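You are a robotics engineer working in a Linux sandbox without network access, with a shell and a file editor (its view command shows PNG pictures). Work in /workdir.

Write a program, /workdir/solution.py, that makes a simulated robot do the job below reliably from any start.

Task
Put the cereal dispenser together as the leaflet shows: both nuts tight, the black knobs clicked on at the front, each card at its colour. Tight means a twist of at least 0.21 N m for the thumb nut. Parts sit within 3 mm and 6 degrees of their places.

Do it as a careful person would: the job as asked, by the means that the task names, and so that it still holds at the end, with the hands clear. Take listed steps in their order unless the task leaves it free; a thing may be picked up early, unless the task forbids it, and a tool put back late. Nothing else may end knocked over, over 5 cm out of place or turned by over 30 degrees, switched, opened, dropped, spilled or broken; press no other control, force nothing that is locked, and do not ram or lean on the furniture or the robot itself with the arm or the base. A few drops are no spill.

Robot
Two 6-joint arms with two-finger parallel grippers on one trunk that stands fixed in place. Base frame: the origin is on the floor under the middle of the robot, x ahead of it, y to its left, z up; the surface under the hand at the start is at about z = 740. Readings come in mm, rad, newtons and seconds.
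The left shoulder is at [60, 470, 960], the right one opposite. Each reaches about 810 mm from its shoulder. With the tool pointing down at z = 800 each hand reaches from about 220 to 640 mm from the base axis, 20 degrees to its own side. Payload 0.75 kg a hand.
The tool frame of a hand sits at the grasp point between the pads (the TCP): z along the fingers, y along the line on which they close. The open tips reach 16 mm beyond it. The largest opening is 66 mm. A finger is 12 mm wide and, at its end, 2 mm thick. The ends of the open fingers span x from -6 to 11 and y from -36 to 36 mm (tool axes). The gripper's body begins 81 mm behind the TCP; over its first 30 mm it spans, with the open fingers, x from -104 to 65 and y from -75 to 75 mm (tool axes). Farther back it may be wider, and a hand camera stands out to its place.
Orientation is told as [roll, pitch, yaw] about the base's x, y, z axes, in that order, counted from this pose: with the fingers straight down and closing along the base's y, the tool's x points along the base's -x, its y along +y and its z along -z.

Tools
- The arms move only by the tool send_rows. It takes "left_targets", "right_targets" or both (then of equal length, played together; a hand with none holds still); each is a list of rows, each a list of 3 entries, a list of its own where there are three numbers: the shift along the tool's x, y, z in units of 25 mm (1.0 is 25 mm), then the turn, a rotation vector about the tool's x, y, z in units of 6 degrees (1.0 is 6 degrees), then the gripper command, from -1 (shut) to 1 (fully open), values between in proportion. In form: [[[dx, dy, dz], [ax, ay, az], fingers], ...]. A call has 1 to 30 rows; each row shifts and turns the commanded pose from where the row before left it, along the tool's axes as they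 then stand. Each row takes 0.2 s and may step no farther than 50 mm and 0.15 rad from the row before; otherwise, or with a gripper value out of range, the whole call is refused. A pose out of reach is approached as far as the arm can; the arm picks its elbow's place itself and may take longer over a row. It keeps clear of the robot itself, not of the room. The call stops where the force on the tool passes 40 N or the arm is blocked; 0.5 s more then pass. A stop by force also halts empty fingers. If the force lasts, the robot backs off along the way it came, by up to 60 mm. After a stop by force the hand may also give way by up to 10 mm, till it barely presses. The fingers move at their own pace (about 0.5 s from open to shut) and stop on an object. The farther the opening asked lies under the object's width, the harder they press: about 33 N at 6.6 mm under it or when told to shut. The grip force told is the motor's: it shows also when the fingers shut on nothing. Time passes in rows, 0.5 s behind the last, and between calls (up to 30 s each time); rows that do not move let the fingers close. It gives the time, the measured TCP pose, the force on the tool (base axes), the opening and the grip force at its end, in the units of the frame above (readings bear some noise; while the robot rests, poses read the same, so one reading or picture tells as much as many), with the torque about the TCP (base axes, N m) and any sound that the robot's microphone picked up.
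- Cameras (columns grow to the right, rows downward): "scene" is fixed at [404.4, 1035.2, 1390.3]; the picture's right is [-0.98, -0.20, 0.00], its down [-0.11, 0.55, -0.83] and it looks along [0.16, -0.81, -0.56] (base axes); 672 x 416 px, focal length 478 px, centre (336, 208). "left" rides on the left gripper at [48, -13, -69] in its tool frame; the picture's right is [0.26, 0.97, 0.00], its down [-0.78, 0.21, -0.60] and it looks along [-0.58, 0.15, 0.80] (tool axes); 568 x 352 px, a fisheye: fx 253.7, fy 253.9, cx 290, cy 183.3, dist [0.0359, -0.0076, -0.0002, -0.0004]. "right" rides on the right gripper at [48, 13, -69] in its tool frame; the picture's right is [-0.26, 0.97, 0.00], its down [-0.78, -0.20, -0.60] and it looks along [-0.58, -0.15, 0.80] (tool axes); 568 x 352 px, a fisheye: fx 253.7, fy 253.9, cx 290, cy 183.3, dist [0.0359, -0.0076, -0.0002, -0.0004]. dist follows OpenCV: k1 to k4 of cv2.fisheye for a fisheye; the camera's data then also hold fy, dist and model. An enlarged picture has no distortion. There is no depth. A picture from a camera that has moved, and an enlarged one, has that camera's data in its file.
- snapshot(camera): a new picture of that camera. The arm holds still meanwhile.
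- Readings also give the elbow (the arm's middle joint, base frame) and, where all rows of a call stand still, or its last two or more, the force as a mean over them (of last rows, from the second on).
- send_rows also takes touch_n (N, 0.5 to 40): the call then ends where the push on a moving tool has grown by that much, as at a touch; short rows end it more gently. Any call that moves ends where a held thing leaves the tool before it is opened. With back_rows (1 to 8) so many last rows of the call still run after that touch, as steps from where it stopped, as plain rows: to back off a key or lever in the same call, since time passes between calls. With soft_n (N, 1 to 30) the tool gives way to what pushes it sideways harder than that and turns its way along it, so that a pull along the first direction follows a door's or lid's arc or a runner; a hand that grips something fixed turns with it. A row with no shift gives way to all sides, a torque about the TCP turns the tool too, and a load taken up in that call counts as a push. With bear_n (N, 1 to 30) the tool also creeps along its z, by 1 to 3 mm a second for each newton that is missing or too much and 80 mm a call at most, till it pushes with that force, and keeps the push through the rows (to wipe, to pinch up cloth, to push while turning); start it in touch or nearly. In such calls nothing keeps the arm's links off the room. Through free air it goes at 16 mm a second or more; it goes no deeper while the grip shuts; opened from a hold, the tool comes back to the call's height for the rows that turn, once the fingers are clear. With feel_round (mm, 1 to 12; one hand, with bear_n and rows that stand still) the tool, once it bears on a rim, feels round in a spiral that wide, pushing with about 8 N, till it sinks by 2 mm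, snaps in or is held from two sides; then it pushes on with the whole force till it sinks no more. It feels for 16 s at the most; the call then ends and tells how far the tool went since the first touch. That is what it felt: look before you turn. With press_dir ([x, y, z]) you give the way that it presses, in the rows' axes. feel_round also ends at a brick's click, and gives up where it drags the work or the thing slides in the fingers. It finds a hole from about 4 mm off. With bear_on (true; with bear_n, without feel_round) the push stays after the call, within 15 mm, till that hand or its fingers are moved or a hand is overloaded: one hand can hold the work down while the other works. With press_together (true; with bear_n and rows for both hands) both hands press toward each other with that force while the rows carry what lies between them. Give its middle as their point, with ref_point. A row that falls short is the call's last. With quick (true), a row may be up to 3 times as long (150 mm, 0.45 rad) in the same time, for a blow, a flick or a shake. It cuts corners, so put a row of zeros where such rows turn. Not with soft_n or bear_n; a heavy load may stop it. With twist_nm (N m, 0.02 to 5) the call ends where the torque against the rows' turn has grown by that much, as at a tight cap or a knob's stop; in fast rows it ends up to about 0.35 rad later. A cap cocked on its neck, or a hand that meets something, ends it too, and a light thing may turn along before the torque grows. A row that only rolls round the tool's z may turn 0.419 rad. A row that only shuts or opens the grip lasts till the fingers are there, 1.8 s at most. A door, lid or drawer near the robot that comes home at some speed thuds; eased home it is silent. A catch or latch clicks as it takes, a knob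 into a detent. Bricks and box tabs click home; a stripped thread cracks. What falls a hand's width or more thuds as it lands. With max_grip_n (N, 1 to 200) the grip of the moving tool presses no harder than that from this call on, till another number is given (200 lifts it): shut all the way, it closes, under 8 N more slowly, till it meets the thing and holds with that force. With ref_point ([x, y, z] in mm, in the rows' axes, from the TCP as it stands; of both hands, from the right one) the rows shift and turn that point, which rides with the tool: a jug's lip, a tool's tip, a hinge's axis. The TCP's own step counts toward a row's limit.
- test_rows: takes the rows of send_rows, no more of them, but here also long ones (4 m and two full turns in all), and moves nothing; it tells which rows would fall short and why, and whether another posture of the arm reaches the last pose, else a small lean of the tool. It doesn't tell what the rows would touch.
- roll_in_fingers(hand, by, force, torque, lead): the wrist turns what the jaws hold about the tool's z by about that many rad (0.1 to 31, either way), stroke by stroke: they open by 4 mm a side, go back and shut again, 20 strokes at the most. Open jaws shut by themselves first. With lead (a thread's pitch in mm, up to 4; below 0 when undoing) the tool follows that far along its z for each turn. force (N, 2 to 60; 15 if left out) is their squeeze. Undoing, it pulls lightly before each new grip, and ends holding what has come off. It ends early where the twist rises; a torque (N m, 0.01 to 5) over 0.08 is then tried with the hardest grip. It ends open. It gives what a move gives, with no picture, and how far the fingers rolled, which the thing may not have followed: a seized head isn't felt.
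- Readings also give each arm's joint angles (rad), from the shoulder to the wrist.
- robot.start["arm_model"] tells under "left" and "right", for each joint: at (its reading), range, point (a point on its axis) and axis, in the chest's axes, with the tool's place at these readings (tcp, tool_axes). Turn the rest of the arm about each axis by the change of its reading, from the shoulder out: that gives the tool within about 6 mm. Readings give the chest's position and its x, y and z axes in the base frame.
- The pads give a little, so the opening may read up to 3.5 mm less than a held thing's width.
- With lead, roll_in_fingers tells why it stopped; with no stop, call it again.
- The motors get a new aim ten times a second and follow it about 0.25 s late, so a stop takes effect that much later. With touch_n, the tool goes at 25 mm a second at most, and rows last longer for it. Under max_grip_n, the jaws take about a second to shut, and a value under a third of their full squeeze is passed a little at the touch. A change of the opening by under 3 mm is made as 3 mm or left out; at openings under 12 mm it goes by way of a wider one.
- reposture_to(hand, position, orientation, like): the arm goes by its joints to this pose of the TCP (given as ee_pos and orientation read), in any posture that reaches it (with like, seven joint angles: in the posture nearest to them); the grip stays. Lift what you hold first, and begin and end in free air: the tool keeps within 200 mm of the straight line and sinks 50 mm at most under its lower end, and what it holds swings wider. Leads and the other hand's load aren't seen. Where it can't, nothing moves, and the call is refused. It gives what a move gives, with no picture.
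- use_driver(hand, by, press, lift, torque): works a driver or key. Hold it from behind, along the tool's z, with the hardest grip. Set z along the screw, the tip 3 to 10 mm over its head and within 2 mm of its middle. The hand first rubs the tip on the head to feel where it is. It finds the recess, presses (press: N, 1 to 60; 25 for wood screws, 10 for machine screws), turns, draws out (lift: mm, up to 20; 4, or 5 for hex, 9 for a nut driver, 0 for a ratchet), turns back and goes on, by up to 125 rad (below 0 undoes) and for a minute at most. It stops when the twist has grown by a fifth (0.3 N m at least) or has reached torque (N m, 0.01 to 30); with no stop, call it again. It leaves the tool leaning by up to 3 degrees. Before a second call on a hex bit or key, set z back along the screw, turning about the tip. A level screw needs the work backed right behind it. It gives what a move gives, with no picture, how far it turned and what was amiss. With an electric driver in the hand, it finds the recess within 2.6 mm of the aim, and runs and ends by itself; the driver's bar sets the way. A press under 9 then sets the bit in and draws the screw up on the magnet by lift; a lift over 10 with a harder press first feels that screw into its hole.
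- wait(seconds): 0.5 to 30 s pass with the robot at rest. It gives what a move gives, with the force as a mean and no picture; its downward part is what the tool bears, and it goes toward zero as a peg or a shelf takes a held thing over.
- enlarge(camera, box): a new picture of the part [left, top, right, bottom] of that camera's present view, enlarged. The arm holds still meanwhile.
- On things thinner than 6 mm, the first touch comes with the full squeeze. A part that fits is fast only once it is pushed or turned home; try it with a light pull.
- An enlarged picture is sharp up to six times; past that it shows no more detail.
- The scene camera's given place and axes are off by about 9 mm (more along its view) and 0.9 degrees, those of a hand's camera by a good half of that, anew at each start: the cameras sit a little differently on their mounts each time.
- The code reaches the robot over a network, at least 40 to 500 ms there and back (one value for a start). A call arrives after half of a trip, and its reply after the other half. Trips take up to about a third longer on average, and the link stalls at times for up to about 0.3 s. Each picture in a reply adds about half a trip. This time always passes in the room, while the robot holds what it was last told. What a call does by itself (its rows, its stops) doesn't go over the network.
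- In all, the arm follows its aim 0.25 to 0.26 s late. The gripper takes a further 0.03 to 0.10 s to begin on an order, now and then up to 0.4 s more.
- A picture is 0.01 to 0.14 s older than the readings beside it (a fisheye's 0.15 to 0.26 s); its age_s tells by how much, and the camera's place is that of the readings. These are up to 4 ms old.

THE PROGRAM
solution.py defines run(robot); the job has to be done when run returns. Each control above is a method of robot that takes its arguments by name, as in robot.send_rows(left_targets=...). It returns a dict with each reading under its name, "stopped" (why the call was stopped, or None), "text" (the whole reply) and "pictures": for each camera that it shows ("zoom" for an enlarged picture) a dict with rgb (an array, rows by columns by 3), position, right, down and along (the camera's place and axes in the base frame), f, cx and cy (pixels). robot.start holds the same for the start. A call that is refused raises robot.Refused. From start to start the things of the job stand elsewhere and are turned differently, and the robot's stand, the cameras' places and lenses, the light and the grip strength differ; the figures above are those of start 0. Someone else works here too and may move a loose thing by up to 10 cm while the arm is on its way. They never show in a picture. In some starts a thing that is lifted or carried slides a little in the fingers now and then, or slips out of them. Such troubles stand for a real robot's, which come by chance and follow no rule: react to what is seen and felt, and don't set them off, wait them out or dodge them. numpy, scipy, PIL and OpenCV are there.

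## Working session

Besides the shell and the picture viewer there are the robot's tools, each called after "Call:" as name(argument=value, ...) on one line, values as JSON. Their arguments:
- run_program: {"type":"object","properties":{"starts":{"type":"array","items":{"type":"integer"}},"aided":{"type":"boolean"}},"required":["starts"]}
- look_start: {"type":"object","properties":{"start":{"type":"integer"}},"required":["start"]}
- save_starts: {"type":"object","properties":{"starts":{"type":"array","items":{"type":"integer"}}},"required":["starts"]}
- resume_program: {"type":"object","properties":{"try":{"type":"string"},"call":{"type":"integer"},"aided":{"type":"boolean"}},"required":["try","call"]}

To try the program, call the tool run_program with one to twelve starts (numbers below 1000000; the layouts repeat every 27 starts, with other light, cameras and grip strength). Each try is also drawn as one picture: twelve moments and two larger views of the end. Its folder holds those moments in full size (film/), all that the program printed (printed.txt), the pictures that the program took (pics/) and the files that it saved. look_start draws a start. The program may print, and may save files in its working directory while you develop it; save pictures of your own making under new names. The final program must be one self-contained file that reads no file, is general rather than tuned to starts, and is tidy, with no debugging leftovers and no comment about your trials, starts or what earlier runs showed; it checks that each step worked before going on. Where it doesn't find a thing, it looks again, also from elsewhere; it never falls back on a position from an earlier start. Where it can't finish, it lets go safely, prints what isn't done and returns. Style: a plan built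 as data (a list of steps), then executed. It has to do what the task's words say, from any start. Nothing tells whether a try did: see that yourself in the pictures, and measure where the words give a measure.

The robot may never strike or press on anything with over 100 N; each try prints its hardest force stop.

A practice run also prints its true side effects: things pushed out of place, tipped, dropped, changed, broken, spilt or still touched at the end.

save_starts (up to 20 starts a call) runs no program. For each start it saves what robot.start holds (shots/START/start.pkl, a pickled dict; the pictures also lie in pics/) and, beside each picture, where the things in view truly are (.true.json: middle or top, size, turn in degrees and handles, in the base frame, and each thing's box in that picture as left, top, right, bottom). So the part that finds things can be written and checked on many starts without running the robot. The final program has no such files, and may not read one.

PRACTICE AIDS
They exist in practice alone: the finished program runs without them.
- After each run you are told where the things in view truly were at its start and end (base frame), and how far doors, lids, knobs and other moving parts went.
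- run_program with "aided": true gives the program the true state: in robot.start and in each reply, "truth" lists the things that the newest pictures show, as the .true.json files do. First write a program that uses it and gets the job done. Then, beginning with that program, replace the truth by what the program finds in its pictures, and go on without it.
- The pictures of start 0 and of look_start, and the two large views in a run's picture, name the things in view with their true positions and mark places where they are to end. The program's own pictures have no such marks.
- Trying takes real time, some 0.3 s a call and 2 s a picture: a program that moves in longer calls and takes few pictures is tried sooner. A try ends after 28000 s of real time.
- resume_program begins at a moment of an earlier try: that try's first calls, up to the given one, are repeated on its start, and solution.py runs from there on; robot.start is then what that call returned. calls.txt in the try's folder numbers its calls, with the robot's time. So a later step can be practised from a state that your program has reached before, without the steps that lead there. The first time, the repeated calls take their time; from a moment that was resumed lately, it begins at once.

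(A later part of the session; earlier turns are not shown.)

```bash
cd /workdir; cat src/f_world.py src/g_room.py
```

```text
# ------------------------------------------------------------------------------------------------
# What the program believes: one Kalman filter over the arms' errors, the cameras and the things.
# ------------------------------------------------------------------------------------------------

ON_TABLE = np.array([1.0, 1.0, 0.0]), np.array([0.0, 0.0, 1.0])     # how a resting thing can shift and turn


class Thing(Frame):
    seat = grip = None      # where it has been put, and how it is or was held
    missing = False
    turned = 0.0            # how far a nut has been screwed on

    def __init__(self, kind):
        super().__init__()
        self.kind = kind

    @property
    def body(self):
        return self.kind.shape, self.T

    @property
    def middle(self):
        return apply(self.T, self.kind.shape.middle)

    @property
    def footprint(self):
        return self.kind.footprint(self.T)


def doubts(shift, turn):
    return np.r_[np.broadcast_to(shift, 3), np.broadcast_to(turn, 3) * DEG]


class World:
    def __init__(self, robot):
        self.robot = robot
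        self.arms = self.left, self.right = Arm(robot, "left"), Arm(robot, "right")
        self.scene = Frame()
        self.mounts = {arm.side: inv(arm.reading) @ View(robot.start["pictures"][arm.side]).told for arm in self.arms}
        self.reset()

    def reset(self):
        """Know nothing but what the robot tells."""
        self.frames, self.P = [], np.zeros((0, 0))
        self.things, self.table = [], None
        self.gauged = dict.fromkeys(self.mounts, False)
        self.put(self.scene, None, View(self.robot.start["pictures"]["scene"]).told, (9, 9, 16), 0.9)
        for arm in self.arms:
            arm.nudge(-arm.errors)
            self.admit(arm, ARM_DOUBT)
            self.put(arm.camera, arm, arm.T @ self.mounts[arm.side], (4.5, 4.5, 9), 0.45)

    def block(self, frame):
        first = sum(f.size for f in self.frames[:self.frames.index(frame)])
        return slice(first, first + frame.size)

    def admit(self, frame, sigmas):
        """Give the frame these standard deviations, unrelated to all else."""
        if frame not in self.frames:
            self.frames.append(frame)
            self.P = np.pad(self.P, (0, frame.size))
        at = self.block(frame)
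        self.P[at], self.P[:, at] = 0, 0
        self.P[at, at] = np.diag(np.square(sigmas))

    def put(self, frame, parent, T, shift, turn):
        """Believe the frame to be at T and to ride with the parent, within mm and degrees in its own axes."""
        frame.parent, frame.local = parent, T if parent is None else inv(parent.T) @ T
        self.admit(frame, doubts(shift, turn))

    def rest(self, thing, T, shift, turn):
        """Believe the thing to stand on the table at T."""
        self.put(thing, None, on_table(T[0, 3], T[1, 3], yaw_of(T)), shift * ON_TABLE[0] + [0, 0, 0.2],
                 turn * ON_TABLE[1] + [0.05, 0.05, 0])
        if thing not in self.things:
            self.things.append(thing)
        return thing

    def loosen(self, frame, shift, turn, about=None):
        """Allow that the frame has moved by about so many mm and degrees, in its own axes or in these."""
        at = self.block(frame)
        self.P[at, at] += spread(np.eye(4) if about is None else inv(frame.T) @ about, shift, turn, np.zeros(3))

    def stray(self, arm):
        """The more an arm has moved since the last picture, the less is known of how it strays."""
        moved = np.abs(arm.q - arm.looked_from).max()
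        if moved > 0.002:
            kept = 0.85 * math.exp(-moved / 0.5)
            at = slice(self.block(arm).stop - 6, self.block(arm).stop)
            self.P[at] *= kept
            self.P[:, at] *= kept
            self.P[at, at] += np.diag((1 - kept ** 2) * STRAY ** 2)
            arm.nudge(np.r_[np.zeros(18), (kept - 1) * arm.errors[18:]])
            arm.looked_from = arm.q

    def slopes(self, frame, pivot):
        H = np.zeros((6, len(self.P)))
        while frame is not None:
            if frame in self.frames:
                H[:, self.block(frame)] = frame.slopes(pivot)
            frame = frame.parent
        return H

    def doubt(self, frame, other, pivot):
        """The covariance of the frame's pose as seen from the other, and its slopes."""
        H = self.slopes(frame, pivot) - self.slopes(other, pivot)
        return H @ self.P @ H.T, H

    def learn(self, H, found, floor):
        """Take in a fit, trusting it no more than to the floor's standard deviations."""
        S = H @ self.P @ H.T + np.diag(floor ** 2)
        gain = self.P @ H.T @ np.linalg.inv(np.eye(6) + found.info @ S)
        change = gain @ found.twist
        self.P -= gain @ found.info @ H @ self.P
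        self.P = (self.P + self.P.T) / 2
        for frame in self.frames:
            frame.nudge(change[self.block(frame)])

    def of(self, kind):
        return [thing for thing in self.things if thing.kind is kind]

    def riding(self, thing):
        """The things that sit on this one, directly or not."""
        return [t for child in self.things if child.parent is thing for t in (child, *self.riding(child))]

    def other(self, arm):
        return self.left if arm is self.right else self.right

    def nearer(self, point):
        return min(self.arms, key=lambda arm: norm(arm.shoulder - point))

    def bodies(self, but=()):
        return [thing.body for thing in self.things if thing not in but]

    def view(self, picture, arm=None):
        """A view of the picture that was just taken by this arm's camera, or by the scene camera."""
        for each in self.arms:
            self.stray(each)
        view = View(picture, arm.camera if arm else self.scene)
        if arm:
            view.q, view.stray = arm.q, arm.errors[18:]
        for each in self.arms:
            bodies = each.bodies(each.q, each.width)
            view.blinds += [(shape, inv(view.T) @ T) for shape, T in (bodies[:1] if each is arm else bodies)]
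        return view

    def recall(self, view):
        """Bring a view's pose up to date, also if its arm has moved on since."""
        arm = view.camera.parent
        view.T = view.camera.T if arm is None else arm.tool(view.q + view.stray - arm.errors[18:]) @ view.camera.local
        return view

    @contextlib.contextmanager
    def back_at(self, view):
        """Within this, the view's arm counts as being where it took the picture."""
        arm = view.camera.parent or self.left
        now, arm.q = arm.q, arm.q if view.q is None else view.q
        self.stray(arm)
        view.stray = arm.errors[18:]
        yield self.recall(view)
        view.stray, arm.q = arm.errors[18:], now

    def sight(self, view, things, least=0.3, floor=0.15, **effort):
        """Fit the things, which move as one, to the view, and learn from it if their edges match."""
        with self.back_at(view):
            pivot = np.mean([thing.middle for thing in things], 0)
            cov, H = self.doubt(things[0], view.camera, pivot)
            floors = floor * np.r_[[1.0] * 3, [1 / things[0].kind.shape.radius] * 3]
            found = fit([view], [thing.body for thing in things], pivot, 1.5 * cov + np.diag(4 * floors ** 2),
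                        self.bodies(things), **effort)
            if found.match >= least and found.count >= 20:
                self.learn(H, found, floors)
        return found

    def anchor(self, view, thing, T):
        """Take in that the view, as it is posed now, shows the thing at about T, far from where it was expected."""
        seen, before = inv(view.T) @ T, self.P
        for _ in range(4):
            with self.back_at(view):
                self.P, pivot = before.copy(), thing.middle
                info = np.diag(doubts(1.5, 0.8) ** -2)
                twist = twist_of(view.T @ seen @ inv(thing.T), pivot)
                self.learn(self.doubt(thing, view.camera, pivot)[1], Fit(None, info, info @ twist, 1, 0), np.zeros(6))
# ------------------------------------------------------------------------------------------------
# Clearance and travel. The room is a map of heights, so the way straight up from a clear pose is clear.
# ------------------------------------------------------------------------------------------------

LEEWAY = 55.0       # what the arms keep between them
TALLEST = 98.0      # of the loose things, any of which may have been moved unseen


class Trouble(Exception):
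    """A step went wrong in a way that trying it again may mend."""


class Grid:
    """Square cells over all of the table."""
    CORNER, EXTENT = np.array([0.0, -900.0]), np.array([1080.0, 1800.0])

    def __init__(self, cell):
        self.cell, self.size = cell, np.rint(self.EXTENT / cell).astype(int)

    def cells(self, points):
        return np.clip(np.rint((points[..., :2] - self.CORNER) / self.cell).astype(np.int32), 0, self.size - 1)

    def read(self, image, points):
        cells = self.cells(points)
        return image[..., cells[..., 0], cells[..., 1]]

    def paint(self, image, points, value):
        """Fill the points' convex hull."""
        return cv2.fillConvexPoly(image, cv2.convexHull(self.cells(points)[:, ::-1].astype(np.int32)), value)


class Room:
    GRID = Grid(3.0)

    def __init__(self, w, arm, touched=(), gone=(), alone=False):
        """The room as this arm finds it, or would without the other. Its fingers may meet the touched things."""
        self.arm, self.other = arm, []
        other = w.other(arm)
        if not alone:
            self.expect(other, other.q)
        gone = [*gone, arm.held, other.held]
        self.loose = cv2.dilate(self.heights(w.bodies(gone)), cv2.getStructuringElement(cv2.MORPH_ELLIPSE, (9, 9)))
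        self.tight = cv2.dilate(self.heights(w.bodies([*gone, *touched])), np.ones((3, 3), np.uint8))

    def expect(self, other, q):
        """Also keep clear of the other arm at these joint readings."""
        self.other += other.bodies(q, other.width)
        if other.held:
            self.other.append((other.held.kind.shape, other.tool(q) @ other.held.local))

    def heights(self, bodies):
        top = np.full(self.GRID.size, TABLE, np.float32)
        for hull in sorted((apply(T, h) for shape, T in bodies for h in shape.hulls), key=lambda h: h[:, 2].max()):
            self.GRID.paint(top, hull, float(hull[:, 2].max()))
        top[:50] = TABLE + 90       # the robot's own stand
        return top

    def above(self, heights, points):
        return float((points[:, 2] - self.GRID.read(heights, points)).min())

    def points(self, q, width):
        """Points on the fingers, on the palm and forearm, and on the load."""
        jaws, palm, _, _, forearm = self.arm.bodies(q, width)
        held = self.arm.held
        return (apply(jaws[1], jaws[0].skin(7)), np.vstack([apply(T, shape.skin(22)) for shape, T in (palm, forearm)]),
                apply(jaws[1] @ held.local, held.kind.shape.skin(14)) if held else np.zeros((0, 3)))

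    def leeway(self, q, width):
        """How far the arm is from the other one, at least; up to 100."""
        fingers, rest, load = self.points(q, width)
        points = np.vstack([fingers[::4], rest, load])
        distances = [100.0]
        for shape, T in self.other:
            near = points[norm(points - apply(T, shape.middle), axis=1) < shape.radius + 100]
            distances += [float(shape.distance(apply(inv(T), near)).min())] if len(near) else []
        return min(distances)

    def clear(self, q, width, travelling=False):
        """Whether the arm is clear of the things; when travelling, well clear, with its load."""
        fingers, rest, load = self.points(q, width)
        if travelling:
            points = np.vstack([rest, fingers[::2], load])
            return points[:, 2].min() >= TABLE + TALLEST + 10 and self.above(self.loose, points) >= 16
        return self.above(self.tight, fingers) >= 0.5 and self.above(self.loose, rest) >= 4

    def passable(self, a, b, width, leeway):
        count = 2 + int(np.abs((b - a) * [1, 1, 1, 0.5, 0.5, 0.35]).max() / 0.035)
        path = [a + (b - a) * k / (count - 1) for k in sorted(range(count), key=lambda k: (k % 4 != 2, k))]
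        return all(self.clear(q, width, True) and self.leeway(q, width) >= leeway for q in path)


def rising(arm, q, height):
    """Joint readings on the way up from q; where the arm can't go straight up, the hand draws back too."""
    path, T = [q], arm.tool(q)
    inward = unit((arm.shoulder - T[:3, 3]) * [1, 1, 0])
    for _ in range(round(height / 15)):
        for back in (0, 5, 12, 25):
            step = arm.solve(shifted(T, 15 * UP + back * inward))
            if step is not None and np.abs(step - path[-1]).max() < 0.5:
                break
        else:
            step = path[-1] - [0, 0.03, 0, 0, 0, 0]
        path.append(step)
        T = arm.tool(step)
    return path


def route(w, arm, goal, width, leeway=LEEWAY):
    """A clear way for the arm to the goal's joint readings: up, across and down."""
    room = Room(w, arm)
    if room.leeway(goal, width) < leeway:
        return None
    leeway = min(leeway, room.leeway(arm.q, width)) - 4
    ends = [rising(arm, q, 330) for q in (arm.q, goal)]
    lowest = [next((k for k, q in enumerate(path) if room.clear(q, width, True)), None) for path in ends]
    if None in lowest:
        return None
    home = arm.solve(parked(arm))
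    for extra, detour in itertools.product((0, 2, 4, 7, 10, 14, 19), (False, True)):
        up, down = (path[:max(k, min(k + extra, extra + 2)) + 1] for path, k in zip(ends, lowest))
        across = [up[-1], down[-1]]
        if detour:
            if extra < 7:
                continue
            across[1:1] = [np.r_[q[0], home[1:3], q[3:]] for q in across]
        if (all(room.passable(a, b, width, leeway) for a, b in zip(across, across[1:]))
                and all(room.leeway(q, width) >= leeway for q in up + down)):
            return up[1:] + across[1:-1] + down[::-1]
    return None


def parked(arm):
    return pose((300, arm.shoulder[1], 1050), aimed(0))


def move(arm, path, speed, **how):
    """Follow the path, and raise Trouble if the robot stops short."""
    if path is None:
        raise Trouble("a pose is out of reach")
    stopped = arm.follow(path, speed, **how)
    if stopped:
        raise Trouble(f"the {arm.side} arm stopped: {stopped}")


def travel(w, arm, T, opening=None, leeway=LEEWAY):
    """Take the tool to T over all things, sending the other arm out of the way if need be."""
    goal = arm.solve(T)
    if goal is None:
        raise Trouble("a pose is out of reach")
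    if np.abs(goal - arm.q).max() < 0.02 and opening in (None, arm.opening):
        return
    width = max(arm.width, opening or 0)
    if arm.lost:
        room, path = Room(w, arm), rising(arm, arm.q, 330)
        free = next((k for k, q in enumerate(path) if room.clear(q, width, True)), 4)
        move(arm, path[1:free + 3], 100, learn=False)
        arm.restate()
    path = route(w, arm, goal, width, leeway)
    other = w.other(arm)
    if path is None and apart(other.T, parked(other))[0] > 30 and apart(T, parked(arm))[0] > 1:
        travel(w, other, parked(other))
        path = route(w, arm, goal, width, leeway)
    if path is None:
        raise Trouble("no clear way was found")
    if opening is not None and opening != arm.opening and len(path) > 5 and arm.T[2, 3] < TABLE + 290:
        move(arm, path[:4], 200, learn=False)
        path = path[4:]
    move(arm, path, 220 if arm.held else 300, opening=opening)


def make_room(w, arm, path):
    """Send the other arm away if it is near where this one is to go."""
    room, other = Room(w, arm), w.other(arm)
    if min(room.leeway(q, WIDE) for q in path) < LEEWAY:
        travel(w, other, parked(other))


def slide(arm, T, speed=60.0, **how):
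    """Take the tool straight to T."""
    move(arm, arm.line(arm.q, T), speed, **how)


def gazing(arm, eye, point):
    """The tool's pose at which its camera is at the eye and has the point in the clear."""
    ray = np.asarray(point, float) - eye
    R = aimed(math.atan2(ray[1], ray[0]) + 8 * DEG * arm.sign, angle_between(ray, -UP) - 17 * DEG)
    return pose(eye - R @ arm.camera.local[:3, 3], R)
```

```bash
cd /workdir; cat src/h_looks.py
```

```text
# ------------------------------------------------------------------------------------------------
# Looking: pictures, the first survey of the table, and finding things again.
# ------------------------------------------------------------------------------------------------

WHOLE_TABLE = (200, 840, -720, 660)
# Where a hand looks from in the survey: x, y toward its own side of the parts, yaw, tilt, roll.
FIRST_LOOKS = [(310, 90, 0, 12, 0), (400, 190, -70, 8, 0)]
MORE_LOOKS = [(470, 130, -15, 22, 15), (470, 380, 5, 18, -15), (270, 360, 5, 5, 0), (520, 270, -145, 8, 0)]
SPARE_LOOKS = [(330, 230, -30, 20, 10), (430, 480, -60, 10, 0), (400, 250, 60, 10, 0), (520, 300, -10, 30, 0)]
SURVEY_HEIGHT = 1030
# Where a hand watches the other's work from: back toward the robot, toward its own side, and up.
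WATCHING = [(190, 60, 130), (190, 140, 140), (170, 230, 150), (170, 300, 170), (150, 300, 230), (120, 380, 200), (180, 380, 120), (60, 400, 260)]


def snap(w, arm=None):
    name = arm.side if arm else "scene"
    return w.view(w.robot.snapshot(camera=name)["pictures"][name], arm)


def zoom(w, arm, point, radius):
    """A view of the surroundings of the point, by the arm's camera or the scene's; None if it is hidden."""
    name = arm.side if arm else "scene"
    plain = w.view(w.robot.start["pictures"][name], arm)
    around = point + 0.5 * radius * np.vstack([np.eye(3), -np.eye(3)])
    if plain.sees(around).sum() < 2:
        return snap(w, arm) if arm else None
    half = max(1.15 * radius * plain.f / norm(point - plain.T[:3, 3]), 48 if arm else 35)
    if half > 150:
        return snap(w, arm)
    size = np.rint(2 * half * np.array([1 if arm else plain.width / plain.height, 1]))
    corner = np.clip(np.rint(plain.project(point) - size / 2), 0, [plain.width, plain.height] - size)
    box = [int(v) for v in (*corner, *(corner + size))]
    return w.view(w.robot.enlarge(camera=name, box=box)["pictures"]["zoom"], arm)


def panorama(w):
    """The scene camera's view of the whole table, pieced together from enlargements."""
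    plain = snap(w)
    tile, scale = np.array([252, 156]), 8 / 3
    uv = plain.project(list(itertools.product(np.linspace(*WHOLE_TABLE[:2], 20), np.linspace(-660, 560, 30), [780])))
    uv = uv[plain.inside(uv)]
    rgb = cv2.resize(plain.rgb, None, fx=scale, fy=scale, interpolation=cv2.INTER_CUBIC)
    first = uv.min(0) // 3 * 3
    for cell in np.unique((uv - first) // tile, axis=0):
        corner = np.minimum(first + cell * tile, ([plain.width, plain.height] - tile) // 3 * 3)
        picture = w.robot.enlarge(camera="scene", box=[int(v) for v in (*corner, *(corner + tile))])["pictures"]["zoom"]
        (u, v), (rows, columns) = np.rint(corner * scale).astype(int), picture["rgb"].shape[:2]
        patch = rgb[v:v + rows, u:u + columns]
        patch[:] = np.clip(picture["rgb"] * (patch.mean((0, 1)) / picture["rgb"].mean((0, 1))), 0, 255)
    return w.view(dict(picture, rgb=rgb, cx=picture["cx"] + u, cy=picture["cy"] + v))


def gauge_mount(w, arm):
    """Learn from the fingers' edges how the camera sits on the hand."""
    view = w.view(w.robot.enlarge(camera=arm.side, box=[170, 90, 410, 330])["pictures"]["zoom"], arm)
    view.blinds = []
    fingers = Thing(Kind("fingers", finger_edges(arm.width), 0, 1))
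    fingers.parent = arm
    found = w.sight(view, [fingers], 0.6, 0.1, starts=96)
    note("fingers", arm.side, round(found.match, 2), arm.camera.local[:3, 3].round(1))  #dbg
    return found.match >= 0.6


def judge(w, views, kind, T, but=(), slack=3.0):
    """How well such a thing, standing at about T, matches the views, and its best pose.

    The things left out of the room are the one looked for, if it is known, and those that ride on it."""
    pivot, others, options = T[:3, 3], w.bodies(but), []
    riders = [(thing.kind.shape, inv(but[0].T) @ thing.T) for thing in but[1:]]
    cov = spread(T, (slack, slack, 0.7), (0.2, 0.2, 70 * slack / kind.shape.radius if kind.period else 0), pivot)
    for P in kind.variants(T) if riders else [T]:
        found = fit(views, [(kind.shape, P)] + [(shape, P @ local) for shape, local in riders], pivot, cov, others, most=250, starts=8)
        options.append((found.match * min(1.0, found.count / 70), found.move @ P))
    match, T = max(options, key=lambda option: option[0])
    return match, right_way_round(views, kind, T, others)


def right_way_round(views, kind, T, others):
    """T, or T turned to the pose that looks nearly the same, whichever shows the marks better."""
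    if not kind.shape.marks:
        return T
    poses = T, T @ (pose((0, 2 * PADDLES, 0), rz(math.pi)) if kind is WHEEL else pose(R=rz(math.pi / 2)))
    matches = [fit(views, [(kind.shape.marks_alone, P)], P[:3, 3], spread(P, 0.4, 0.3, P[:3, 3]), others,
                   most=120, starts=2).match for P in poses]
    note("way round", kind.name, np.round(matches, 2), level=2)  #dbg
    return poses[int(matches[1] > matches[0] + 0.02)]


def taken_up(w, kind, T, but=()):
    """Whether another known thing stands where such a thing at T would."""
    return any(gap(kind.footprint(T), thing.footprint) < -max(8, kind.shape.radius / 5) for thing in w.things
               if thing not in but and thing.parent not in w.arms)


def candidates(w, floor, kind, count, but=()):
    """Likely poses of such a thing where no other stands, as (match, pose), best first."""
    found = []
    for score, T in floor.search(kind, count + 3):
        if len(found) < count and not taken_up(w, kind, T, but):
            match, T = judge(w, floor.views, kind, T, but, 1.5 * floor.cell)
            found.append((match + score, match, T))
    found.sort(key=lambda c: -c[0])
    note("candidates", kind.name, *[f"{c[0] - c[1]:.2f}/{c[1]:.2f}@{c[2][:2, 3].round()}" for c in found], level=2)  #dbg
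    return [c[1:] for c in found]


def discover(w, views, kinds, least, cell):
    """Add the things of these kinds that the views show and that aren't known yet."""
    floor = Floor([w.recall(view) for view in views], WHOLE_TABLE, cell, [thing.body for thing in w.of(LEAFLET)])
    for kind in kinds:
        if len(w.of(kind)) == kind.count:
            continue
        for match, T in candidates(w, floor, kind, kind.count + 2):
            if match >= least * kind.plain and len(w.of(kind)) < kind.count and not taken_up(w, kind, T):
                thing = w.rest(Thing(kind), T, 20, 4)
                w.anchor(max(views, key=lambda view: len(view.edge_points([thing.body], (), 700)[0])), thing, T)
                for view in views:
                    w.sight(view, [thing], 0.8 * least * kind.plain, most=300, starts=8)


def discover_leaflet(w, views):
    """Add the leaflet, which stands behind the parts and faces the robot, if the views show it."""
    best = 0.0, None
    for _, T in Floor([w.recall(view) for view in views], (560, 840, -640, 640), 4.0).search(LEAFLET, 12):
        if not taken_up(w, LEAFLET, T):
            cov = spread(T, (35, 6, 1), (0.2, 0.2, 1.5), T[:3, 3])
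            found = fit(views, [(LEAFLET.shape, T)], T[:3, 3], cov, w.bodies(), most=200, starts=16)
            best = max(best, (found.match, found.move @ T), key=lambda c: c[0])
    note("leaflet", round(best[0], 2), None if best[1] is None else best[1][:2, 3])  #dbg
    if best[0] >= 0.33:
        w.rest(Thing(LEAFLET), best[1], 3, 1)


def spot_bridge(view):
    """The bridge's best match in a view whose pose is still uncertain, and its pose there."""
    best = 0.0, None
    for _, T in Floor([view], (240, 640, -420, 420), 4.0).search(BRIDGE, 4):
        pivot = T[:3, 3]
        ray = unit(pivot - view.T[:3, 3])
        cov = spread(T, (9, 5, 1), (4, 4, 2.5), pivot) + np.pad(np.outer(ray, ray) * 18 ** 2, (0, 3))
        found = fit([view], [(BRIDGE.shape, T)], pivot, cov, starts=40)
        if found.match > best[0] and found.count > 170:
            best = found.match, found.move @ T
    return best


def register(w, view):
    """Lay a view onto the known things, then learn from each of them. Tells whether that worked."""
    things = [thing for thing in w.things if thing.kind not in (LEAFLET, HOPPER)]
    found = w.sight(view, things, 0.45, 1.5, starts=64)
    note("register", round(found.match, 2), found.count, level=2)  #dbg
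    if found.match < 0.45 or found.count < 60:
        return False
    for thing in things:
        w.sight(view, [thing], 0.42, most=300, starts=8)
    return True


def survey_look(w, arm, middle, look, opening=WIDE):
    """A view from one of the survey's poses, or from as near to it as the arm reaches."""
    x, y, yaw, tilt, roll = look
    side = -arm.sign
    T = pose((x, middle + y * side, SURVEY_HEIGHT), aimed(yaw * side * DEG, tilt * DEG) @ rx(roll * side * DEG))
    inward = (parked(arm)[:3, 3] - T[:3, 3]) / 12
    T = next(shifted(T, k * inward) for k in range(13) if k == 12 or arm.solve(shifted(T, (k - 1) * inward)) is not None)
    travel(w, arm, T, opening)
    return snap(w, arm)


def find_bearings(w, arm):
    """Look from one place after another till the bridge is seen. Gives that view and the others."""
    views = []
    for look in FIRST_LOOKS + SPARE_LOOKS + MORE_LOOKS:
        views.append(survey_look(w, arm, 0, look))
        if len(views) == 1 or not w.gauged[arm.side]:
            w.gauged[arm.side] = gauge_mount(w, arm)
        match, T = spot_bridge(w.recall(views[-1]))
        note("bridge", arm.side, round(match, 2))  #dbg
        if match >= 0.66:
            bridge = (w.of(BRIDGE) or [w.rest(Thing(BRIDGE), T, 60, 15)])[0]
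            w.anchor(views[-1], bridge, min(BRIDGE.variants(T), key=lambda P: apart(P, bridge.T)[1]))
            w.sight(views[-1], [bridge])
            return views[-1], views[:-1]
    raise Trouble("the bridge was not seen")


def recalibrate(w, views):
    """Learn everything anew from the views, now that the errors are roughly known. Gives those that fit."""
    for arm in w.arms:
        arm.nudge(np.r_[np.zeros(6), -arm.errors[6:]])
        w.admit(arm, np.r_[[0.8 * DEG] * 6, ARM_DOUBT[6:]])
    w.admit(w.scene, doubts(10, 0.6))
    for thing in w.things:
        w.rest(thing, thing.T, 3, 1)
    return [view for view in views if register(w, view)]


def survey(w):
    """Find all things, and with them the errors of the arms and the cameras."""
    w.reset()
    for arm in sorted(w.arms, key=lambda arm: arm.sign):
        travel(w, arm, parked(arm), WIDE)
    placed, others = [], [panorama(w)]
    for arm in w.arms:
        first, earlier = find_bearings(w, arm)
        placed.append(first)
        others += earlier + [survey_look(w, arm, w.of(BRIDGE)[0].T[1, 3], look) for look in FIRST_LOOKS[1:] + MORE_LOOKS]
        travel(w, arm, parked(arm), 24)
        gauge_mount(w, arm)
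    others = others[1:] + others[:1]
    for least in (0.55, 0.48):
        discover(w, placed, (STAND, LID, CHUTE, FULL_RACK, WHEEL), least, 3.0)
        placed += [view for view in others if view not in placed and register(w, view)]
    discover(w, placed, (STAND, PAN, LID, CHUTE, FULL_RACK, WHEEL), 0.4, 3.0)
    placed = recalibrate(w, placed + [view for view in others if view not in placed])
    for look in [None] + SPARE_LOOKS:
        for arm in w.arms if look else ():
            view = survey_look(w, arm, w.of(BRIDGE)[0].T[1, 3], look)
            placed += [view] if register(w, view) else []
            travel(w, arm, parked(arm))
        if not w.of(LEAFLET):
            discover_leaflet(w, placed)
        discover(w, placed, KIT, 0.34, 2.0)
        missing = [kind.name for kind in (*KIT, LEAFLET) if len(w.of(kind)) < kind.count]
        if not missing:
            break
    else:
        raise Trouble("not found: " + ", ".join(missing))
    w.table = surely_table(w)
    unpack_rack(w)
    dump_views(w, placed)  #dbg


def surely_table(w):
    """The corners of the rectangle round all things, square to the leaflet and so to the table."""
    R = w.of(LEAFLET)[0].T[:2, :2]
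    corners = np.vstack([thing.footprint for thing in w.things]) @ R
    low, high = corners.min(0), corners.max(0)
    return rect(*(high - low) / 2, 0, *(high + low) / 2)[:, :2] @ R.T


def unpack_rack(w):
    """From now on, take the rack and the two cards in it as three things."""
    rack = w.of(FULL_RACK)[0]
    rack.kind = RACK
    w.rest(rack, min(RACK.variants(rack.T), key=lambda T: -T[0, 1]), 1.5, 1.5)
    for k in (-1, 1):
        card = Thing(CARD)
        w.put(card, rack, rack.T @ pose((0, 24 * k, 5)), (0.6, 0.4, 0.2), (1, 0.2, 0.5))
        w.things.append(card)


def colour_of(w, views, thing, points):
    """The colour at these points of the thing, over all views that show them."""
    seen = [w.recall(view).colour(apply(thing.T, points), thing.body, w.bodies([thing])) for view in views if view]
    seen = [colour for colour in seen if colour is not None]
    return np.median(seen, 0) if seen else None


def observe(w, things, point, radius, cameras, **effort):
    """Learn where the things are from these arms' cameras (None: the scene's). Gives how well each matched."""
    views = [view for view in (zoom(w, arm, point, radius) for arm in cameras) if view]
    keep_case(w, things, views)  #dbg
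    matches = [locate(w, thing, views, **effort) for thing in things]
    dump_views(w, views, things[0].kind.name)  #dbg
    return matches, views


def locate(w, thing, views, **effort):
    """Fit the thing to all the views at once, then learn from each. Gives how well it matched."""
    pivot, radius, least = thing.middle, thing.kind.shape.radius, 0.33 * thing.kind.plain
    group = [thing] + w.riding(thing) * (thing.parent is None)
    floor, pushed = doubts(0.8, 0.8 / radius / DEG), (9 * ON_TABLE[0], 450 / radius * ON_TABLE[1])

    def fit_all(more, **effort):
        cov = 1.5 * w.doubt(thing, thing.parent, pivot)[0] + np.diag(floor ** 2) + more
        return fit([w.recall(view) for view in views], [t.body for t in group], pivot, cov, w.bodies(group), most=400, **effort)

    together = fit_all(0, **effort)
    if thing.parent is None and together.firm < 0.47 * thing.kind.plain:
        farther = fit_all(spread(thing.T, *pushed, pivot), starts=64)
        note("farther", thing.kind.name, round(together.firm, 2), round(farther.firm, 2), (twist_of(farther.move, pivot) * [1, 1, 1, 57, 57, 57]).round(1), level=2)  #dbg
        if farther.firm > max(least, together.firm + 0.1):
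            w.loosen(thing, *pushed)
            together = farther
    if together.match >= least and together.count >= 20:
        w.learn(w.doubt(thing, thing.parent, pivot)[1], together, 2 * floor)
    fits = [w.sight(view, [thing], least, starts=8) for view in views]
    note("see", thing.kind.name, f"all {together.match:.2f} {together.firm:.2f} {(twist_of(together.move, pivot) * [1, 1, 1, 57, 57, 57]).round(1)}", *[f"{view_name(w, v)} {f.match:.2f} {f.firm:.2f}/{f.count} {(twist_of(f.move, pivot) * [1, 1, 1, 57, 57, 57]).round(1)}" for v, f in zip(views, fits)], level=2)  #dbg
    alone = sum(found.firm * found.count for found in fits) / (10 + sum(found.count for found in fits))
    return max(alone, together.firm * (len(group) > 1)) / thing.kind.plain


def steady(w, arm, but):
    """Correct the arm's errors by the other things that its camera sees from here."""
    view = snap(w, arm)
    for thing in w.things:
        if thing not in but and thing.parent is None and thing.kind not in (LEAFLET, HOPPER, PAN):
            if norm(thing.middle - view.T[:3, 3]) < 400 and view.inside(view.project(thing.middle), 20):
                w.loosen(thing, 0.7 * ON_TABLE[0], 0.5 * ON_TABLE[1])
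                found = w.sight(view, [thing], 0.5, 0.3, most=300, starts=8)
                note("steady", thing.kind.name, round(found.match, 2), found.count, (twist_of(found.move, thing.middle) * [1, 1, 1, 57, 57, 57]).round(1), level=2)  #dbg


def watch(w, arm, point, busy=None):
    """Take a free hand to where its camera sees the point, clear of where the other is to be. Tells if it could."""
    room = Room(w, arm, alone=busy is None)
    if busy is not None:
        room.expect(w.other(arm), busy)
    for back, aside, up in WATCHING:
        T = gazing(arm, point + (-back, -aside * arm.sign, up), point)
        q = arm.solve(T)
        if q is not None and room.clear(q, WIDE, True) and room.leeway(q, WIDE) > LEEWAY + 10:
            if busy is None or route(w, arm, q, WIDE):
                travel(w, arm, T, WIDE)
                return True
    return False


def find_again(w, thing, near):
    """Search for a thing that isn't where it was, from more and more places."""
    kind, views, thing.missing = thing.kind, [], True
    near = np.array([near[0], near[1], TABLE + 10])
    arm = min(w.arms, key=lambda arm: norm(arm.shoulder - near) + 1000 * bool(arm.held))
    outward = math.atan2(*(near - arm.shoulder)[1::-1])
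    for reach, turn in ((150, 0), (170, 0.9), (220, -0.9), (600, 0)):
        for back in (130, 200, 270, 340):
            T = gazing(arm, near + rz(outward + turn) @ [-back, 0, 0] + 300 * UP, near)
            if arm.solve(T) is not None:
                with contextlib.suppress(Trouble):
                    travel(w, arm, T, None if arm.held else WIDE)
                    views.append(snap(w, arm))
                break
        views += [view for view in [zoom(w, None, near, reach) if reach < 300 else panorama(w)] if view]
        window = np.clip(np.repeat(near[:2], 2) + reach * np.array([-1, 1, -1, 1]), *np.reshape(WHOLE_TABLE, (2, 2)).T.repeat(2, 1))
        floor = Floor([w.recall(view) for view in views], window, 2.0, [t.body for t in w.of(LEAFLET)])
        for match, T in candidates(w, floor, kind, 3, [thing, *w.riding(thing)])[:1]:
            if match >= 0.38 * kind.plain:
                w.rest(thing, T, 2, 2)
                for view in views:
                    w.sight(view, [thing], 0.33 * kind.plain)
                thing.missing = False
                note("found again", kind.name, T[:2, 3].round(), round(match, 2))  #dbg
                return
    raise Trouble(f"the {kind.name} was not found again")
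```

```bash
cd /workdir; cat src/i_grips.py src/j_moves.py
```

```text
# ------------------------------------------------------------------------------------------------
# Grips and seats, and the choice of a hand and a grip that serve both to take a part and to put it.
# ------------------------------------------------------------------------------------------------

PAD = np.array([2.0, 0.0, 10.0])        # where the pads press, in the tool's frame
CENTRED = PAD * [0, 1, 1]               # the same on the axis that the wrist rolls about
QUARTERS = np.arange(4) * math.pi / 2
ALL_ROUND = np.arange(24) * math.pi / 12
TILTS = (0, 10, 20, 30, 40, 50, 60, 70, -15, -30)


@dataclass(eq=False)
class Grip:
    pose: np.ndarray        # the tool in the frame of the thing, once it is held
    before: np.ndarray      # the same before the fingers close; they turn a light thing to suit them
    width: float
    opening: float
    lift: float             # how far the hand has to rise to be well over the thing
    tilt: float
    cost: float


def pinches(kind, point, yaws, width, opening, tilts=TILTS, skews=(0,), cost=0.0, pad=PAD):
    """Grips at a point of the thing, leaning in these directions, that the fingers can come down to."""
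    for yaw, tilt, skew_by in itertools.product(yaws, tilts, skews):
        held, before = (pose(point - R @ pad, R) for R in (aimed(yaw + s * DEG, tilt * DEG) for s in (0, skew_by)))
        fingers = apply(before, jaws_shape(opening).skin(7))
        fingers = fingers[fingers[:, 2] < kind.shape.bounds[1][2]]
        if all(kind.shape.distance(fingers + up * UP).min() > 1 for up in (0, 10, 25)):
            lift = kind.shape.bounds[1][2] - fingers[:, 2].min() + 25
            yield Grip(held, before, width, opening, lift, tilt,
                       cost + (tilt / 35) ** 2 + 0.4 * (tilt < 0) + abs(skew_by) / 6)


def wall_pinches(kind, half, z, offsets, cost):
    for yaw, side, offset in itertools.product(QUARTERS, (-1, 1), offsets):
        yield from pinches(kind, rz(yaw) @ [offset, side * half, z], [yaw], 3, 24, skews=(0, -12, 12, -24, 24),
                           cost=cost + abs(offset) / 20)


@functools.lru_cache(None)
def grips(kind):
    lengthwise, crosswise = QUARTERS[::2], QUARTERS[1::2]
    ways = {
        STAND: [pinches(kind, (k * POST, AXIS, z), ALL_ROUND, 15.5, 48, tilts, pad=PAD * [0.5, 0, 0] - depth * UP)
                for k in (-1, 1) for z, depth, tilts in ((46, 6, (40, 50)), (62, 6, (60, 70)))],
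        PAN: [pinches(kind, (0, 0, 16), lengthwise, 55, WIDE)],
        BRIDGE: [pinches(kind, (0, 0, 9), lengthwise, 59, WIDE)],
        CARD: [pinches(kind, (0, 0, 32), lengthwise, 4, 20)],
        NUT: [pinches(kind, (0, 0, 10.5), ALL_ROUND, 28, 44, (0, 20, 40), pad=CENTRED)],
        CHUTE: [pinches(kind, (0, 0, 62), crosswise, 58, WIDE), pinches(kind, (0, 0, 42), lengthwise, 58, WIDE, cost=0.5),
                wall_pinches(kind, 27.5, 76, (0, 13), 1.5)],
        WHEEL: [pinches(kind, (0, PADDLES, 37.5), crosswise, 24.6, 34)],
        KNOB: [pinches(kind, (0, 0, 14), ALL_ROUND, 32.4, 48, (0, 15, 30), pad=CENTRED)],
        HOPPER: [wall_pinches(kind, 46.5, 88, (0, -18), 0.0)],
        LID: [pinches(kind, (0, 0, 25), ALL_ROUND, 23.6, 40, pad=CENTRED)],
    }
    found = [grip for way in ways[kind] for grip in way]
    return [grip for grip in found if not (kind is CHUTE and grip.width < 5 and abs(apply(grip.pose, PAD)[0]) < 10)]


@dataclass(eq=False)
class Seat:
    base: Thing | None      # what the part sits on; None for the table
    local: np.ndarray       # where, in the frame of the base
    depth: float = 0.0      # how far out of its seat the part is when it first meets the base
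    play: float = 1.0

    @property
    def T(self):
        return self.local if self.base is None else self.base.T @ self.local

    def turned(self, turn):
        return Seat(self.base, self.local @ pose(R=rz(turn)), self.depth, self.play)

    def variants(self, kind):
        period = kind.period or math.pi / 6
        return [self.turned(k * period) for k in range(round(2 * math.pi / period))]

    @property
    def inward(self):
        return -self.T[:3, 2]

    def out(self, by):
        """The part's pose when it is that far out of its seat."""
        return self.T @ pose((0, 0, by))


def strain(arm, poses, room=None, opening=WIDE):
    """How awkward it is for the arm to take these poses in turn; None if it can't, or has no room at the first."""
    path = []
    for T in poses:
        path.append(arm.solve(T))
        if path[-1] is None or np.abs(path[-1] - path[max(0, len(path) - 2)]).max() > 0.9:
            return None
    if room and not room.clear(path[0], opening):
        return None
    path = np.abs(path)
    excess = np.maximum(0, [0.95 - path[:, 2].min(), 0.6 - path[:, 4].min(), path[:, [3, 5]].max() - 2.4])
    return float((excess ** 2).sum() / 0.12 + 0.3 * path[0, 5])


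def taking(arm, T, grip, room=None):
    """The strain of taking a thing that stands at T."""
    heights = 0, -5, grip.lift / 2, grip.lift + 8
    return strain(arm, (shifted(T @ grip.before, up * UP) for up in heights), room, grip.opening)


def putting(arm, seat, grip, room=None):
    """The strain of putting a thing into its seat, and of drawing the hand away."""
    lift = max(seat.depth + 22, grip.lift)
    return strain(arm, (seat.out(by) @ grip.pose for by in (0, -6, lift / 2, lift + 8)), room, grip.opening)


def cheapest(ways):
    return sorted(ways, key=lambda way: way[0])


def holds(w, thing):
    """The ways of taking the thing where it is, as (cost, arm, grip), cheapest first."""
    if thing.parent in w.arms:
        return [(0.0, thing.parent, thing.grip)]
    rooms = {arm: Room(w, arm, touched=[thing, thing.seat and thing.seat.base], alone=True) for arm in w.arms}
    return cheapest((grip.cost + cost, arm, grip) for arm in w.arms for grip in grips(thing.kind)
                    if (cost := taking(arm, thing.T, grip, rooms[arm])) is not None)


def seating_ways(w, thing, ways, seat):
    """Those of these holds that also serve the seat, as (cost, arm, grip, seat), cheapest first."""
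    rooms = {arm: Room(w, arm, [seat.base], [thing], True) for arm in w.arms}
    ways = [way for way in ways if thing.kind is not NUT or not way[2].tilt]
    if thing.kind is KNOB:      # the nearer hand has to hold against it from behind
        ways = [way for way in ways if way[1] is not w.nearer(seat.T[:3, 3])]
    return cheapest((cost + more, arm, grip, variant) for variant in seat.variants(thing.kind) for cost, arm, grip in ways
                    if (more := putting(arm, variant, grip, rooms[arm])) is not None)


def free_places(w, thing, keep_out):
    """Poses on the table, clear of the other things and of these polygons, with how roomy they are."""
    grid = Grid(4.0)
    table, free = grid.paint(np.zeros(grid.size, np.uint8), w.table, 1), np.ones(grid.size, np.uint8)
    for polygon in [t.footprint for t in w.things if t is not thing and t.parent not in w.arms] + list(keep_out):
        grid.paint(free, polygon, 0)
    clearance = cv2.distanceTransform(free, cv2.DIST_L2, 3) * grid.cell * table
    corners = thing.kind.footprint(np.eye(4))
    rim = np.vstack([np.linspace(a, b, 12) for a, b in zip(corners, np.roll(corners, 1, 0))])
    centres = np.mgrid[240:700:16, -680:680:16].reshape(2, -1).T
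    places = []
    for yaw in ALL_ROUND:
        room = grid.read(clearance, centres[:, None] + np.vstack([rim, rim / 2]) @ rz(yaw)[:2, :2].T).min(1)
        places += [(float(r), *centre, yaw) for centre, r in zip(centres[room >= 14], room[room >= 14])]
    return np.reshape(places, (-1, 4))


def way_aside(w, thing, ways, keep_out=(), seat=None):
    """A hold and a free place on the table from which the thing is easy to take, as (cost, arm, grip, seat).

    With a seat, the thing has to be easy to take there in a grip that serves the seat."""
    rooms = {arm: Room(w, arm, gone=[thing], alone=True) for arm in w.arms}
    onward = seat and seating_ways(w, thing, [(g.cost, arm, g) for arm in w.arms for g in grips(thing.kind) if g.cost < 2], seat)
    places = free_places(w, thing, keep_out)
    reach = np.min([norm(places[:, 1:3] - arm.shoulder[:2], axis=1) for arm in w.arms], 0)
    costs = (norm(places[:, 1:3] - thing.T[:2, 3], axis=1) / 300 + np.maximum(0, 50 - places[:, 0]) / 15
             + np.maximum(0, np.abs(reach - 420) - 110) / 40)
    found = []
    for k in np.argsort(costs + 1.5 * np.random.default_rng(0).random(len(costs)))[:1500]:
        spot = Seat(None, on_table(*places[k, 1:]))
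        there = next(((cost + more, arm, grip) for cost, arm, grip in ways[:30]
                      if (more := putting(arm, spot, grip, rooms[arm])) is not None), None)
        if there:
            again = next((cost + more for cost, arm, grip, _ in onward[:40]
                          if (more := taking(arm, spot.T, grip, rooms[arm])) is not None), None) if seat else 0
            if again is not None:
                found.append((costs[k] + there[0] + again, *there[1:], spot))
        if len(found) >= 40:
            break
    return cheapest(found)[0] if found else None
# ------------------------------------------------------------------------------------------------
# Taking and putting.
# ------------------------------------------------------------------------------------------------

SEEN = 0.33         # the match from which a thing counts as seen where it is believed to be


class Moved(Trouble):
    """A thing was not where it was believed to be, and has been found again."""


def pad_pose(arm):
    return arm.T @ pose(PAD)


def approach(w, arm, thing, grip):
    """Come over the thing, make sure of where it is, come down round it and close the fingers."""
    make_room(w, arm, [arm.solve(thing.T @ grip.before)])
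    travel(w, arm, shifted(thing.T @ grip.before, grip.lift * UP), grip.opening)
    anchor = thing.parent if thing.kind is CARD and thing.parent else thing
    steady(w, arm, [anchor])
    if anchor.parent is None:
        w.loosen(anchor, 1.5 * ON_TABLE[0], 80 / anchor.kind.shape.radius * ON_TABLE[1])
    point = apply(thing.T, (apply(grip.pose, PAD)[0] / 2, 0, 10)) if thing.kind is STAND else thing.middle
    matches, views = observe(w, list(dict.fromkeys([anchor, thing])), point, thing.kind.shape.radius + 10, [arm, None])
    if matches[0] < SEEN:
        find_again(w, anchor, anchor.middle)
        raise Moved(f"the {anchor.kind.name} has been moved")
    if thing.kind.shape.marks and thing.parent is None:
        T = right_way_round([w.recall(view) for view in views], thing.kind, thing.T, w.bodies([thing]))
        if apart(T, thing.T)[1] > 1:
            w.rest(thing, T, 1, 1)
            raise Moved(f"the {thing.kind.name} stands the other way round")
    T = thing.T @ grip.before
    slide(arm, shifted(T, (grip.lift - 19) * UP), 80)
    arm.settle(shifted(T, (grip.lift - 19) * UP), 1.2, tries=2)
    slide(arm, shifted(T, 1.5 * UP), 50, learn=False)
    if arm.T[2, 3] - T[2, 3] > 6.5:
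        raise Trouble(f"the fingers didn't get down round the {thing.kind.name}")
    miss = arm.settle(T, 0.8, PAD, tries=2)
    width = arm.grip(0)
    note("gripped", thing.kind.name, arm.side, "tilt", grip.tilt, "miss", round(miss, 1), "width", width, "of", grip.width, arm.squeeze)  #dbg
    if not holding(arm, grip):
        raise Trouble(f"the fingers missed the {thing.kind.name}")


def holding(arm, grip):
    return max(0.8, grip.width - 5.5) < arm.width < grip.width + 3.5


def take(w, arm, thing, grip):
    """Take the thing and lift it out of where it is."""
    if arm.held is thing:
        return
    approach(w, arm, thing, grip)
    depth = thing.seat.depth if thing.seat else 11 * (thing.kind is CARD)
    w.put(thing, arm, arm.T @ inv(grip.pose), 0.2, 0.2)
    w.loosen(thing, (1.2, 0.4, 1.2), (1.5, 2, 1.5 + apart(grip.pose, grip.before)[1] / DEG / 4), pad_pose(arm))
    arm.held, thing.grip, thing.seat = thing, grip, None
    slide(arm, shifted(arm.T, (depth + 25) * UP), 50, learn=False)
    check_hold(w, arm, [arm, None])


def check_hold(w, arm, cameras, also=(), point=None, radius=None):
    """Make sure that the thing is in the fingers, and see how it sits there."""
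    thing = arm.held
    if not holding(arm, thing.grip):
        raise Trouble(f"the {thing.kind.name} has slipped out")
    w.loosen(thing, (1.5, 0.1, 1.5), (0.7, 3.5, 0.7), pad_pose(arm))
    point, radius = (thing.middle, thing.kind.shape.radius + 5) if point is None else (point, radius)
    matches, _ = observe(w, [*also, thing], point, radius, cameras)
    note("in hand", thing.kind.name, (twist_of(thing.local @ thing.grip.pose, PAD) * [1, 1, 1, 57, 57, 57]).round(1), np.round(matches, 2))  #dbg
    return matches


def let_go(w, arm, seat):
    """Open the fingers, believe the thing to be in the seat, and draw the hand away."""
    thing = arm.held
    arm.grip(arm.width + 4 if thing.kind is WHEEL and seat.base else thing.grip.opening)    # wider would wedge in the chute
    arm.held = None
    if seat.base is None:
        w.rest(thing, thing.T, 1.5, 2)
    else:
        w.put(thing, seat.base, seat.T, (0.7 * seat.play, 0.7 * seat.play, 0.3), (0.4, 0.4, 40 * seat.play / thing.kind.shape.radius))
        thing.seat = seat
    slide(arm, shifted(arm.T, thing.grip.lift * seat.T[:3, 2]), 70, learn=False)


def set_down(w, arm, spot):
    """Stand the thing in the hand on the table."""
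    thing = arm.held
    make_room(w, arm, [arm.solve(spot.T @ thing.grip.pose)])
    travel(w, arm, spot.out(22) @ inv(thing.local))
    check_hold(w, arm, [arm])
    slide(arm, spot.out(6) @ inv(thing.local), 60)
    slide(arm, spot.out(-1.5) @ inv(thing.local), 25, learn=False)
    let_go(w, arm, spot)
    observe(w, [thing], thing.middle, thing.kind.shape.radius + 10, [arm, None])


def offset(thing, seat):
    """How the thing stands to its seat: a twist in the seat's axes."""
    return twist_of(inv(seat.T) @ thing.T, np.zeros(3))


def check_fit(w, arm, seat, cameras):
    """See how the thing in the hand stands to its seat."""
    thing, stand = arm.held, w.of(STAND)[0]
    w.loosen(stand, 0.5 * ON_TABLE[0], 0.2 * ON_TABLE[1])
    point = apply(seat.out(seat.depth), thing.kind.shape.middle * [1, 1, 0.3])
    matches = check_hold(w, arm, cameras, list(dict.fromkeys([stand, seat.base])), point, thing.kind.shape.radius + 25)
    if matches[0] < 0.25:
        find_again(w, stand, stand.middle)
        raise Moved("the stand has been moved")
    note("check fit", thing.kind.name, (offset(thing, seat) * [1, 1, 1, 57, 57, 57]).round(2))  #dbg
    return offset(thing, seat)


def holding_at(thing, seat, out, aside=(0, 0)):
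    """The tool's pose at which the thing in it is that far out of its seat and aside."""
    return seat.out(out) @ pose((*aside, 0)) @ inv(thing.local)


def line_up(w, arm, seat, cameras, out):
    """Hold the thing that far out of its seat, as exactly in line with it as the cameras can tell."""
    for _ in range(3):
        check_fit(w, arm, seat, cameras)
        T = holding_at(arm.held, seat, out)
        length, turn = apart(arm.T, T)
        if length < 5 and turn < 1.5 * DEG:
            break
        slide(arm, T, 40)


def sink(arm, seat):
    """Lower the thing onto its seat, and on into it if it enters. Tells how far out of its seat it ends."""
    thing, entered = arm.held, seat.depth - min(3.5, 0.65 * seat.depth)
    for _ in range(2):
        arm.lower(offset(thing, seat)[2] - entered + 2.5)
        note("lowered", (offset(thing, seat) * [1, 1, 1, 57, 57, 57]).round(2), arm.force)  #dbg
        if offset(thing, seat)[2] < entered:
            return push_in(arm, seat, offset(thing, seat)[:2] / 2)
    return offset(thing, seat)[2]


def push_in(arm, seat, aside):
    """Move the thing straight into its seat, bit by bit, while it goes. Tells how far out of its seat it ends."""
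    thing, held_up = arm.held, 0
    while held_up < 2:
        before = offset(thing, seat)[2]
        aim = max(-3, before - 7)
        slide(arm, holding_at(thing, seat, aim - 2 * held_up, aside), 25, learn=False)
        note("sink", round(aim, 1), (offset(thing, seat) * [1, 1, 1, 57, 57, 57]).round(2), arm.force)  #dbg
        if offset(thing, seat)[2] < 0.5:
            break
        held_up = held_up + 1 if offset(thing, seat)[2] > before - 1.5 else 0
    return offset(thing, seat)[2]


def is_seated(seat, miss):
    return miss[2] < min(3.0, 0.5 * seat.depth) and norm(miss[:2]) < 3.5 and norm(miss[3:5]) < 3.5 * DEG


def spots(count, spacing=0.6):
    """Points that spread evenly and ever farther round the origin."""
    return [spacing * math.sqrt(k) * np.array([math.cos(2.4 * k), math.sin(2.4 * k)]) for k in range(count)]


def poise(arm, seat, spot):
    thing = arm.held
    miss = arm.poise(holding_at(thing, seat, seat.depth, spot), thing.local[:3, 3],
                     thing.kind.shape.bounds[1][:2].max() if thing.kind.period else 5)
    note("poised", spot, round(miss, 1), (offset(thing, seat) * [1, 1, 1, 57, 57, 57]).round(2))  #dbg


def peck(w, arm, seat, cameras):
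    """Bring the thing down on spots ever farther round its seat, till it goes in."""
    thing = arm.held
    for k, spot in enumerate(spots(18)):
        if k % 3 == 0:
            line_up(w, arm, seat, cameras, seat.depth + 5)
        poise(arm, seat, spot)
        if sink(arm, seat) < min(5, 0.7 * seat.depth) and is_seated(seat, check_fit(w, arm, seat, cameras)):
            return
        out = offset(thing, seat)[2]
        if out < seat.depth - 6:
            slide(arm, holding_at(thing, seat, seat.depth + 5, offset(thing, seat)[:2]), 25, learn=False)
        else:
            arm.lower(out - seat.depth - 5, learn=True)
    raise Trouble(f"the {thing.kind.name} didn't go into its place")


def bring_over(w, arm, seat):
    """Carry the thing in the hand over its seat, and have the other hand watch. Gives the cameras to look with."""
    thing = arm.held
    travel(w, arm, holding_at(thing, seat, seat.depth + 18))
    watching = watch(w, w.other(arm), seat.out(seat.depth)[:3, 3], arm.solve(seat.T @ thing.grip.pose))
    return [arm, None] + [w.other(arm)] * watching


def insert(w, arm, seat):
    """Put the thing in the hand into its seat."""
    thing = arm.held
    cameras = bring_over(w, arm, seat)
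    peck(w, arm, seat, cameras)
    let_go(w, arm, seat)
    w.loosen(thing, 1.5, 60 / thing.kind.shape.radius)
    if thing.kind is WHEEL:
        w.loosen(thing, 0, 15 * FORWARD, thing.T @ pose((0, 0, 20)))
    matches, _ = observe(w, [thing], thing.middle, thing.kind.shape.radius + 10, cameras)
    note("placed", thing.kind.name, (offset(thing, seat) * [1, 1, 1, 57, 57, 57]).round(2), np.round(matches, 2))  #dbg
    w.put(thing, seat.base, blend(seat.T, thing.T, 1.0 if thing.kind is WHEEL else 0.5), (0.7 * seat.play, 0.7 * seat.play, 0.3), (0.4, 0.4, 40 * seat.play / thing.kind.shape.radius))


def fetch(w, thing, seat):
    """Get the thing into a hand in a grip that serves the seat, by way of the table if need be."""
    for _ in range(3):
        ways = holds(w, thing)
        if not ways:
            raise Trouble(f"the {thing.kind.name} is out of reach")
        direct = next(iter(seating_ways(w, thing, ways[:120], seat)), None)
        aside = None if direct and (direct[0] < 5 or thing.kind is CARD) else way_aside(w, thing, ways, seat=seat)
        note("ways", thing.kind.name, len(ways), *[way and (round(way[0], 1), way[1].side, way[2].tilt, way[3].T[:2, 3].round()) for way in (direct, aside)])  #dbg
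        if direct and (aside is None or direct[0] < aside[0] + 0.5):
            _, arm, grip, seat = direct
            take(w, arm, thing, grip)
            return arm, seat
        if aside is None:
            break
        take(w, aside[1], thing, aside[2])
        set_down(w, aside[1], aside[3])
    raise Trouble(f"no grip on the {thing.kind.name} serves its place")
```

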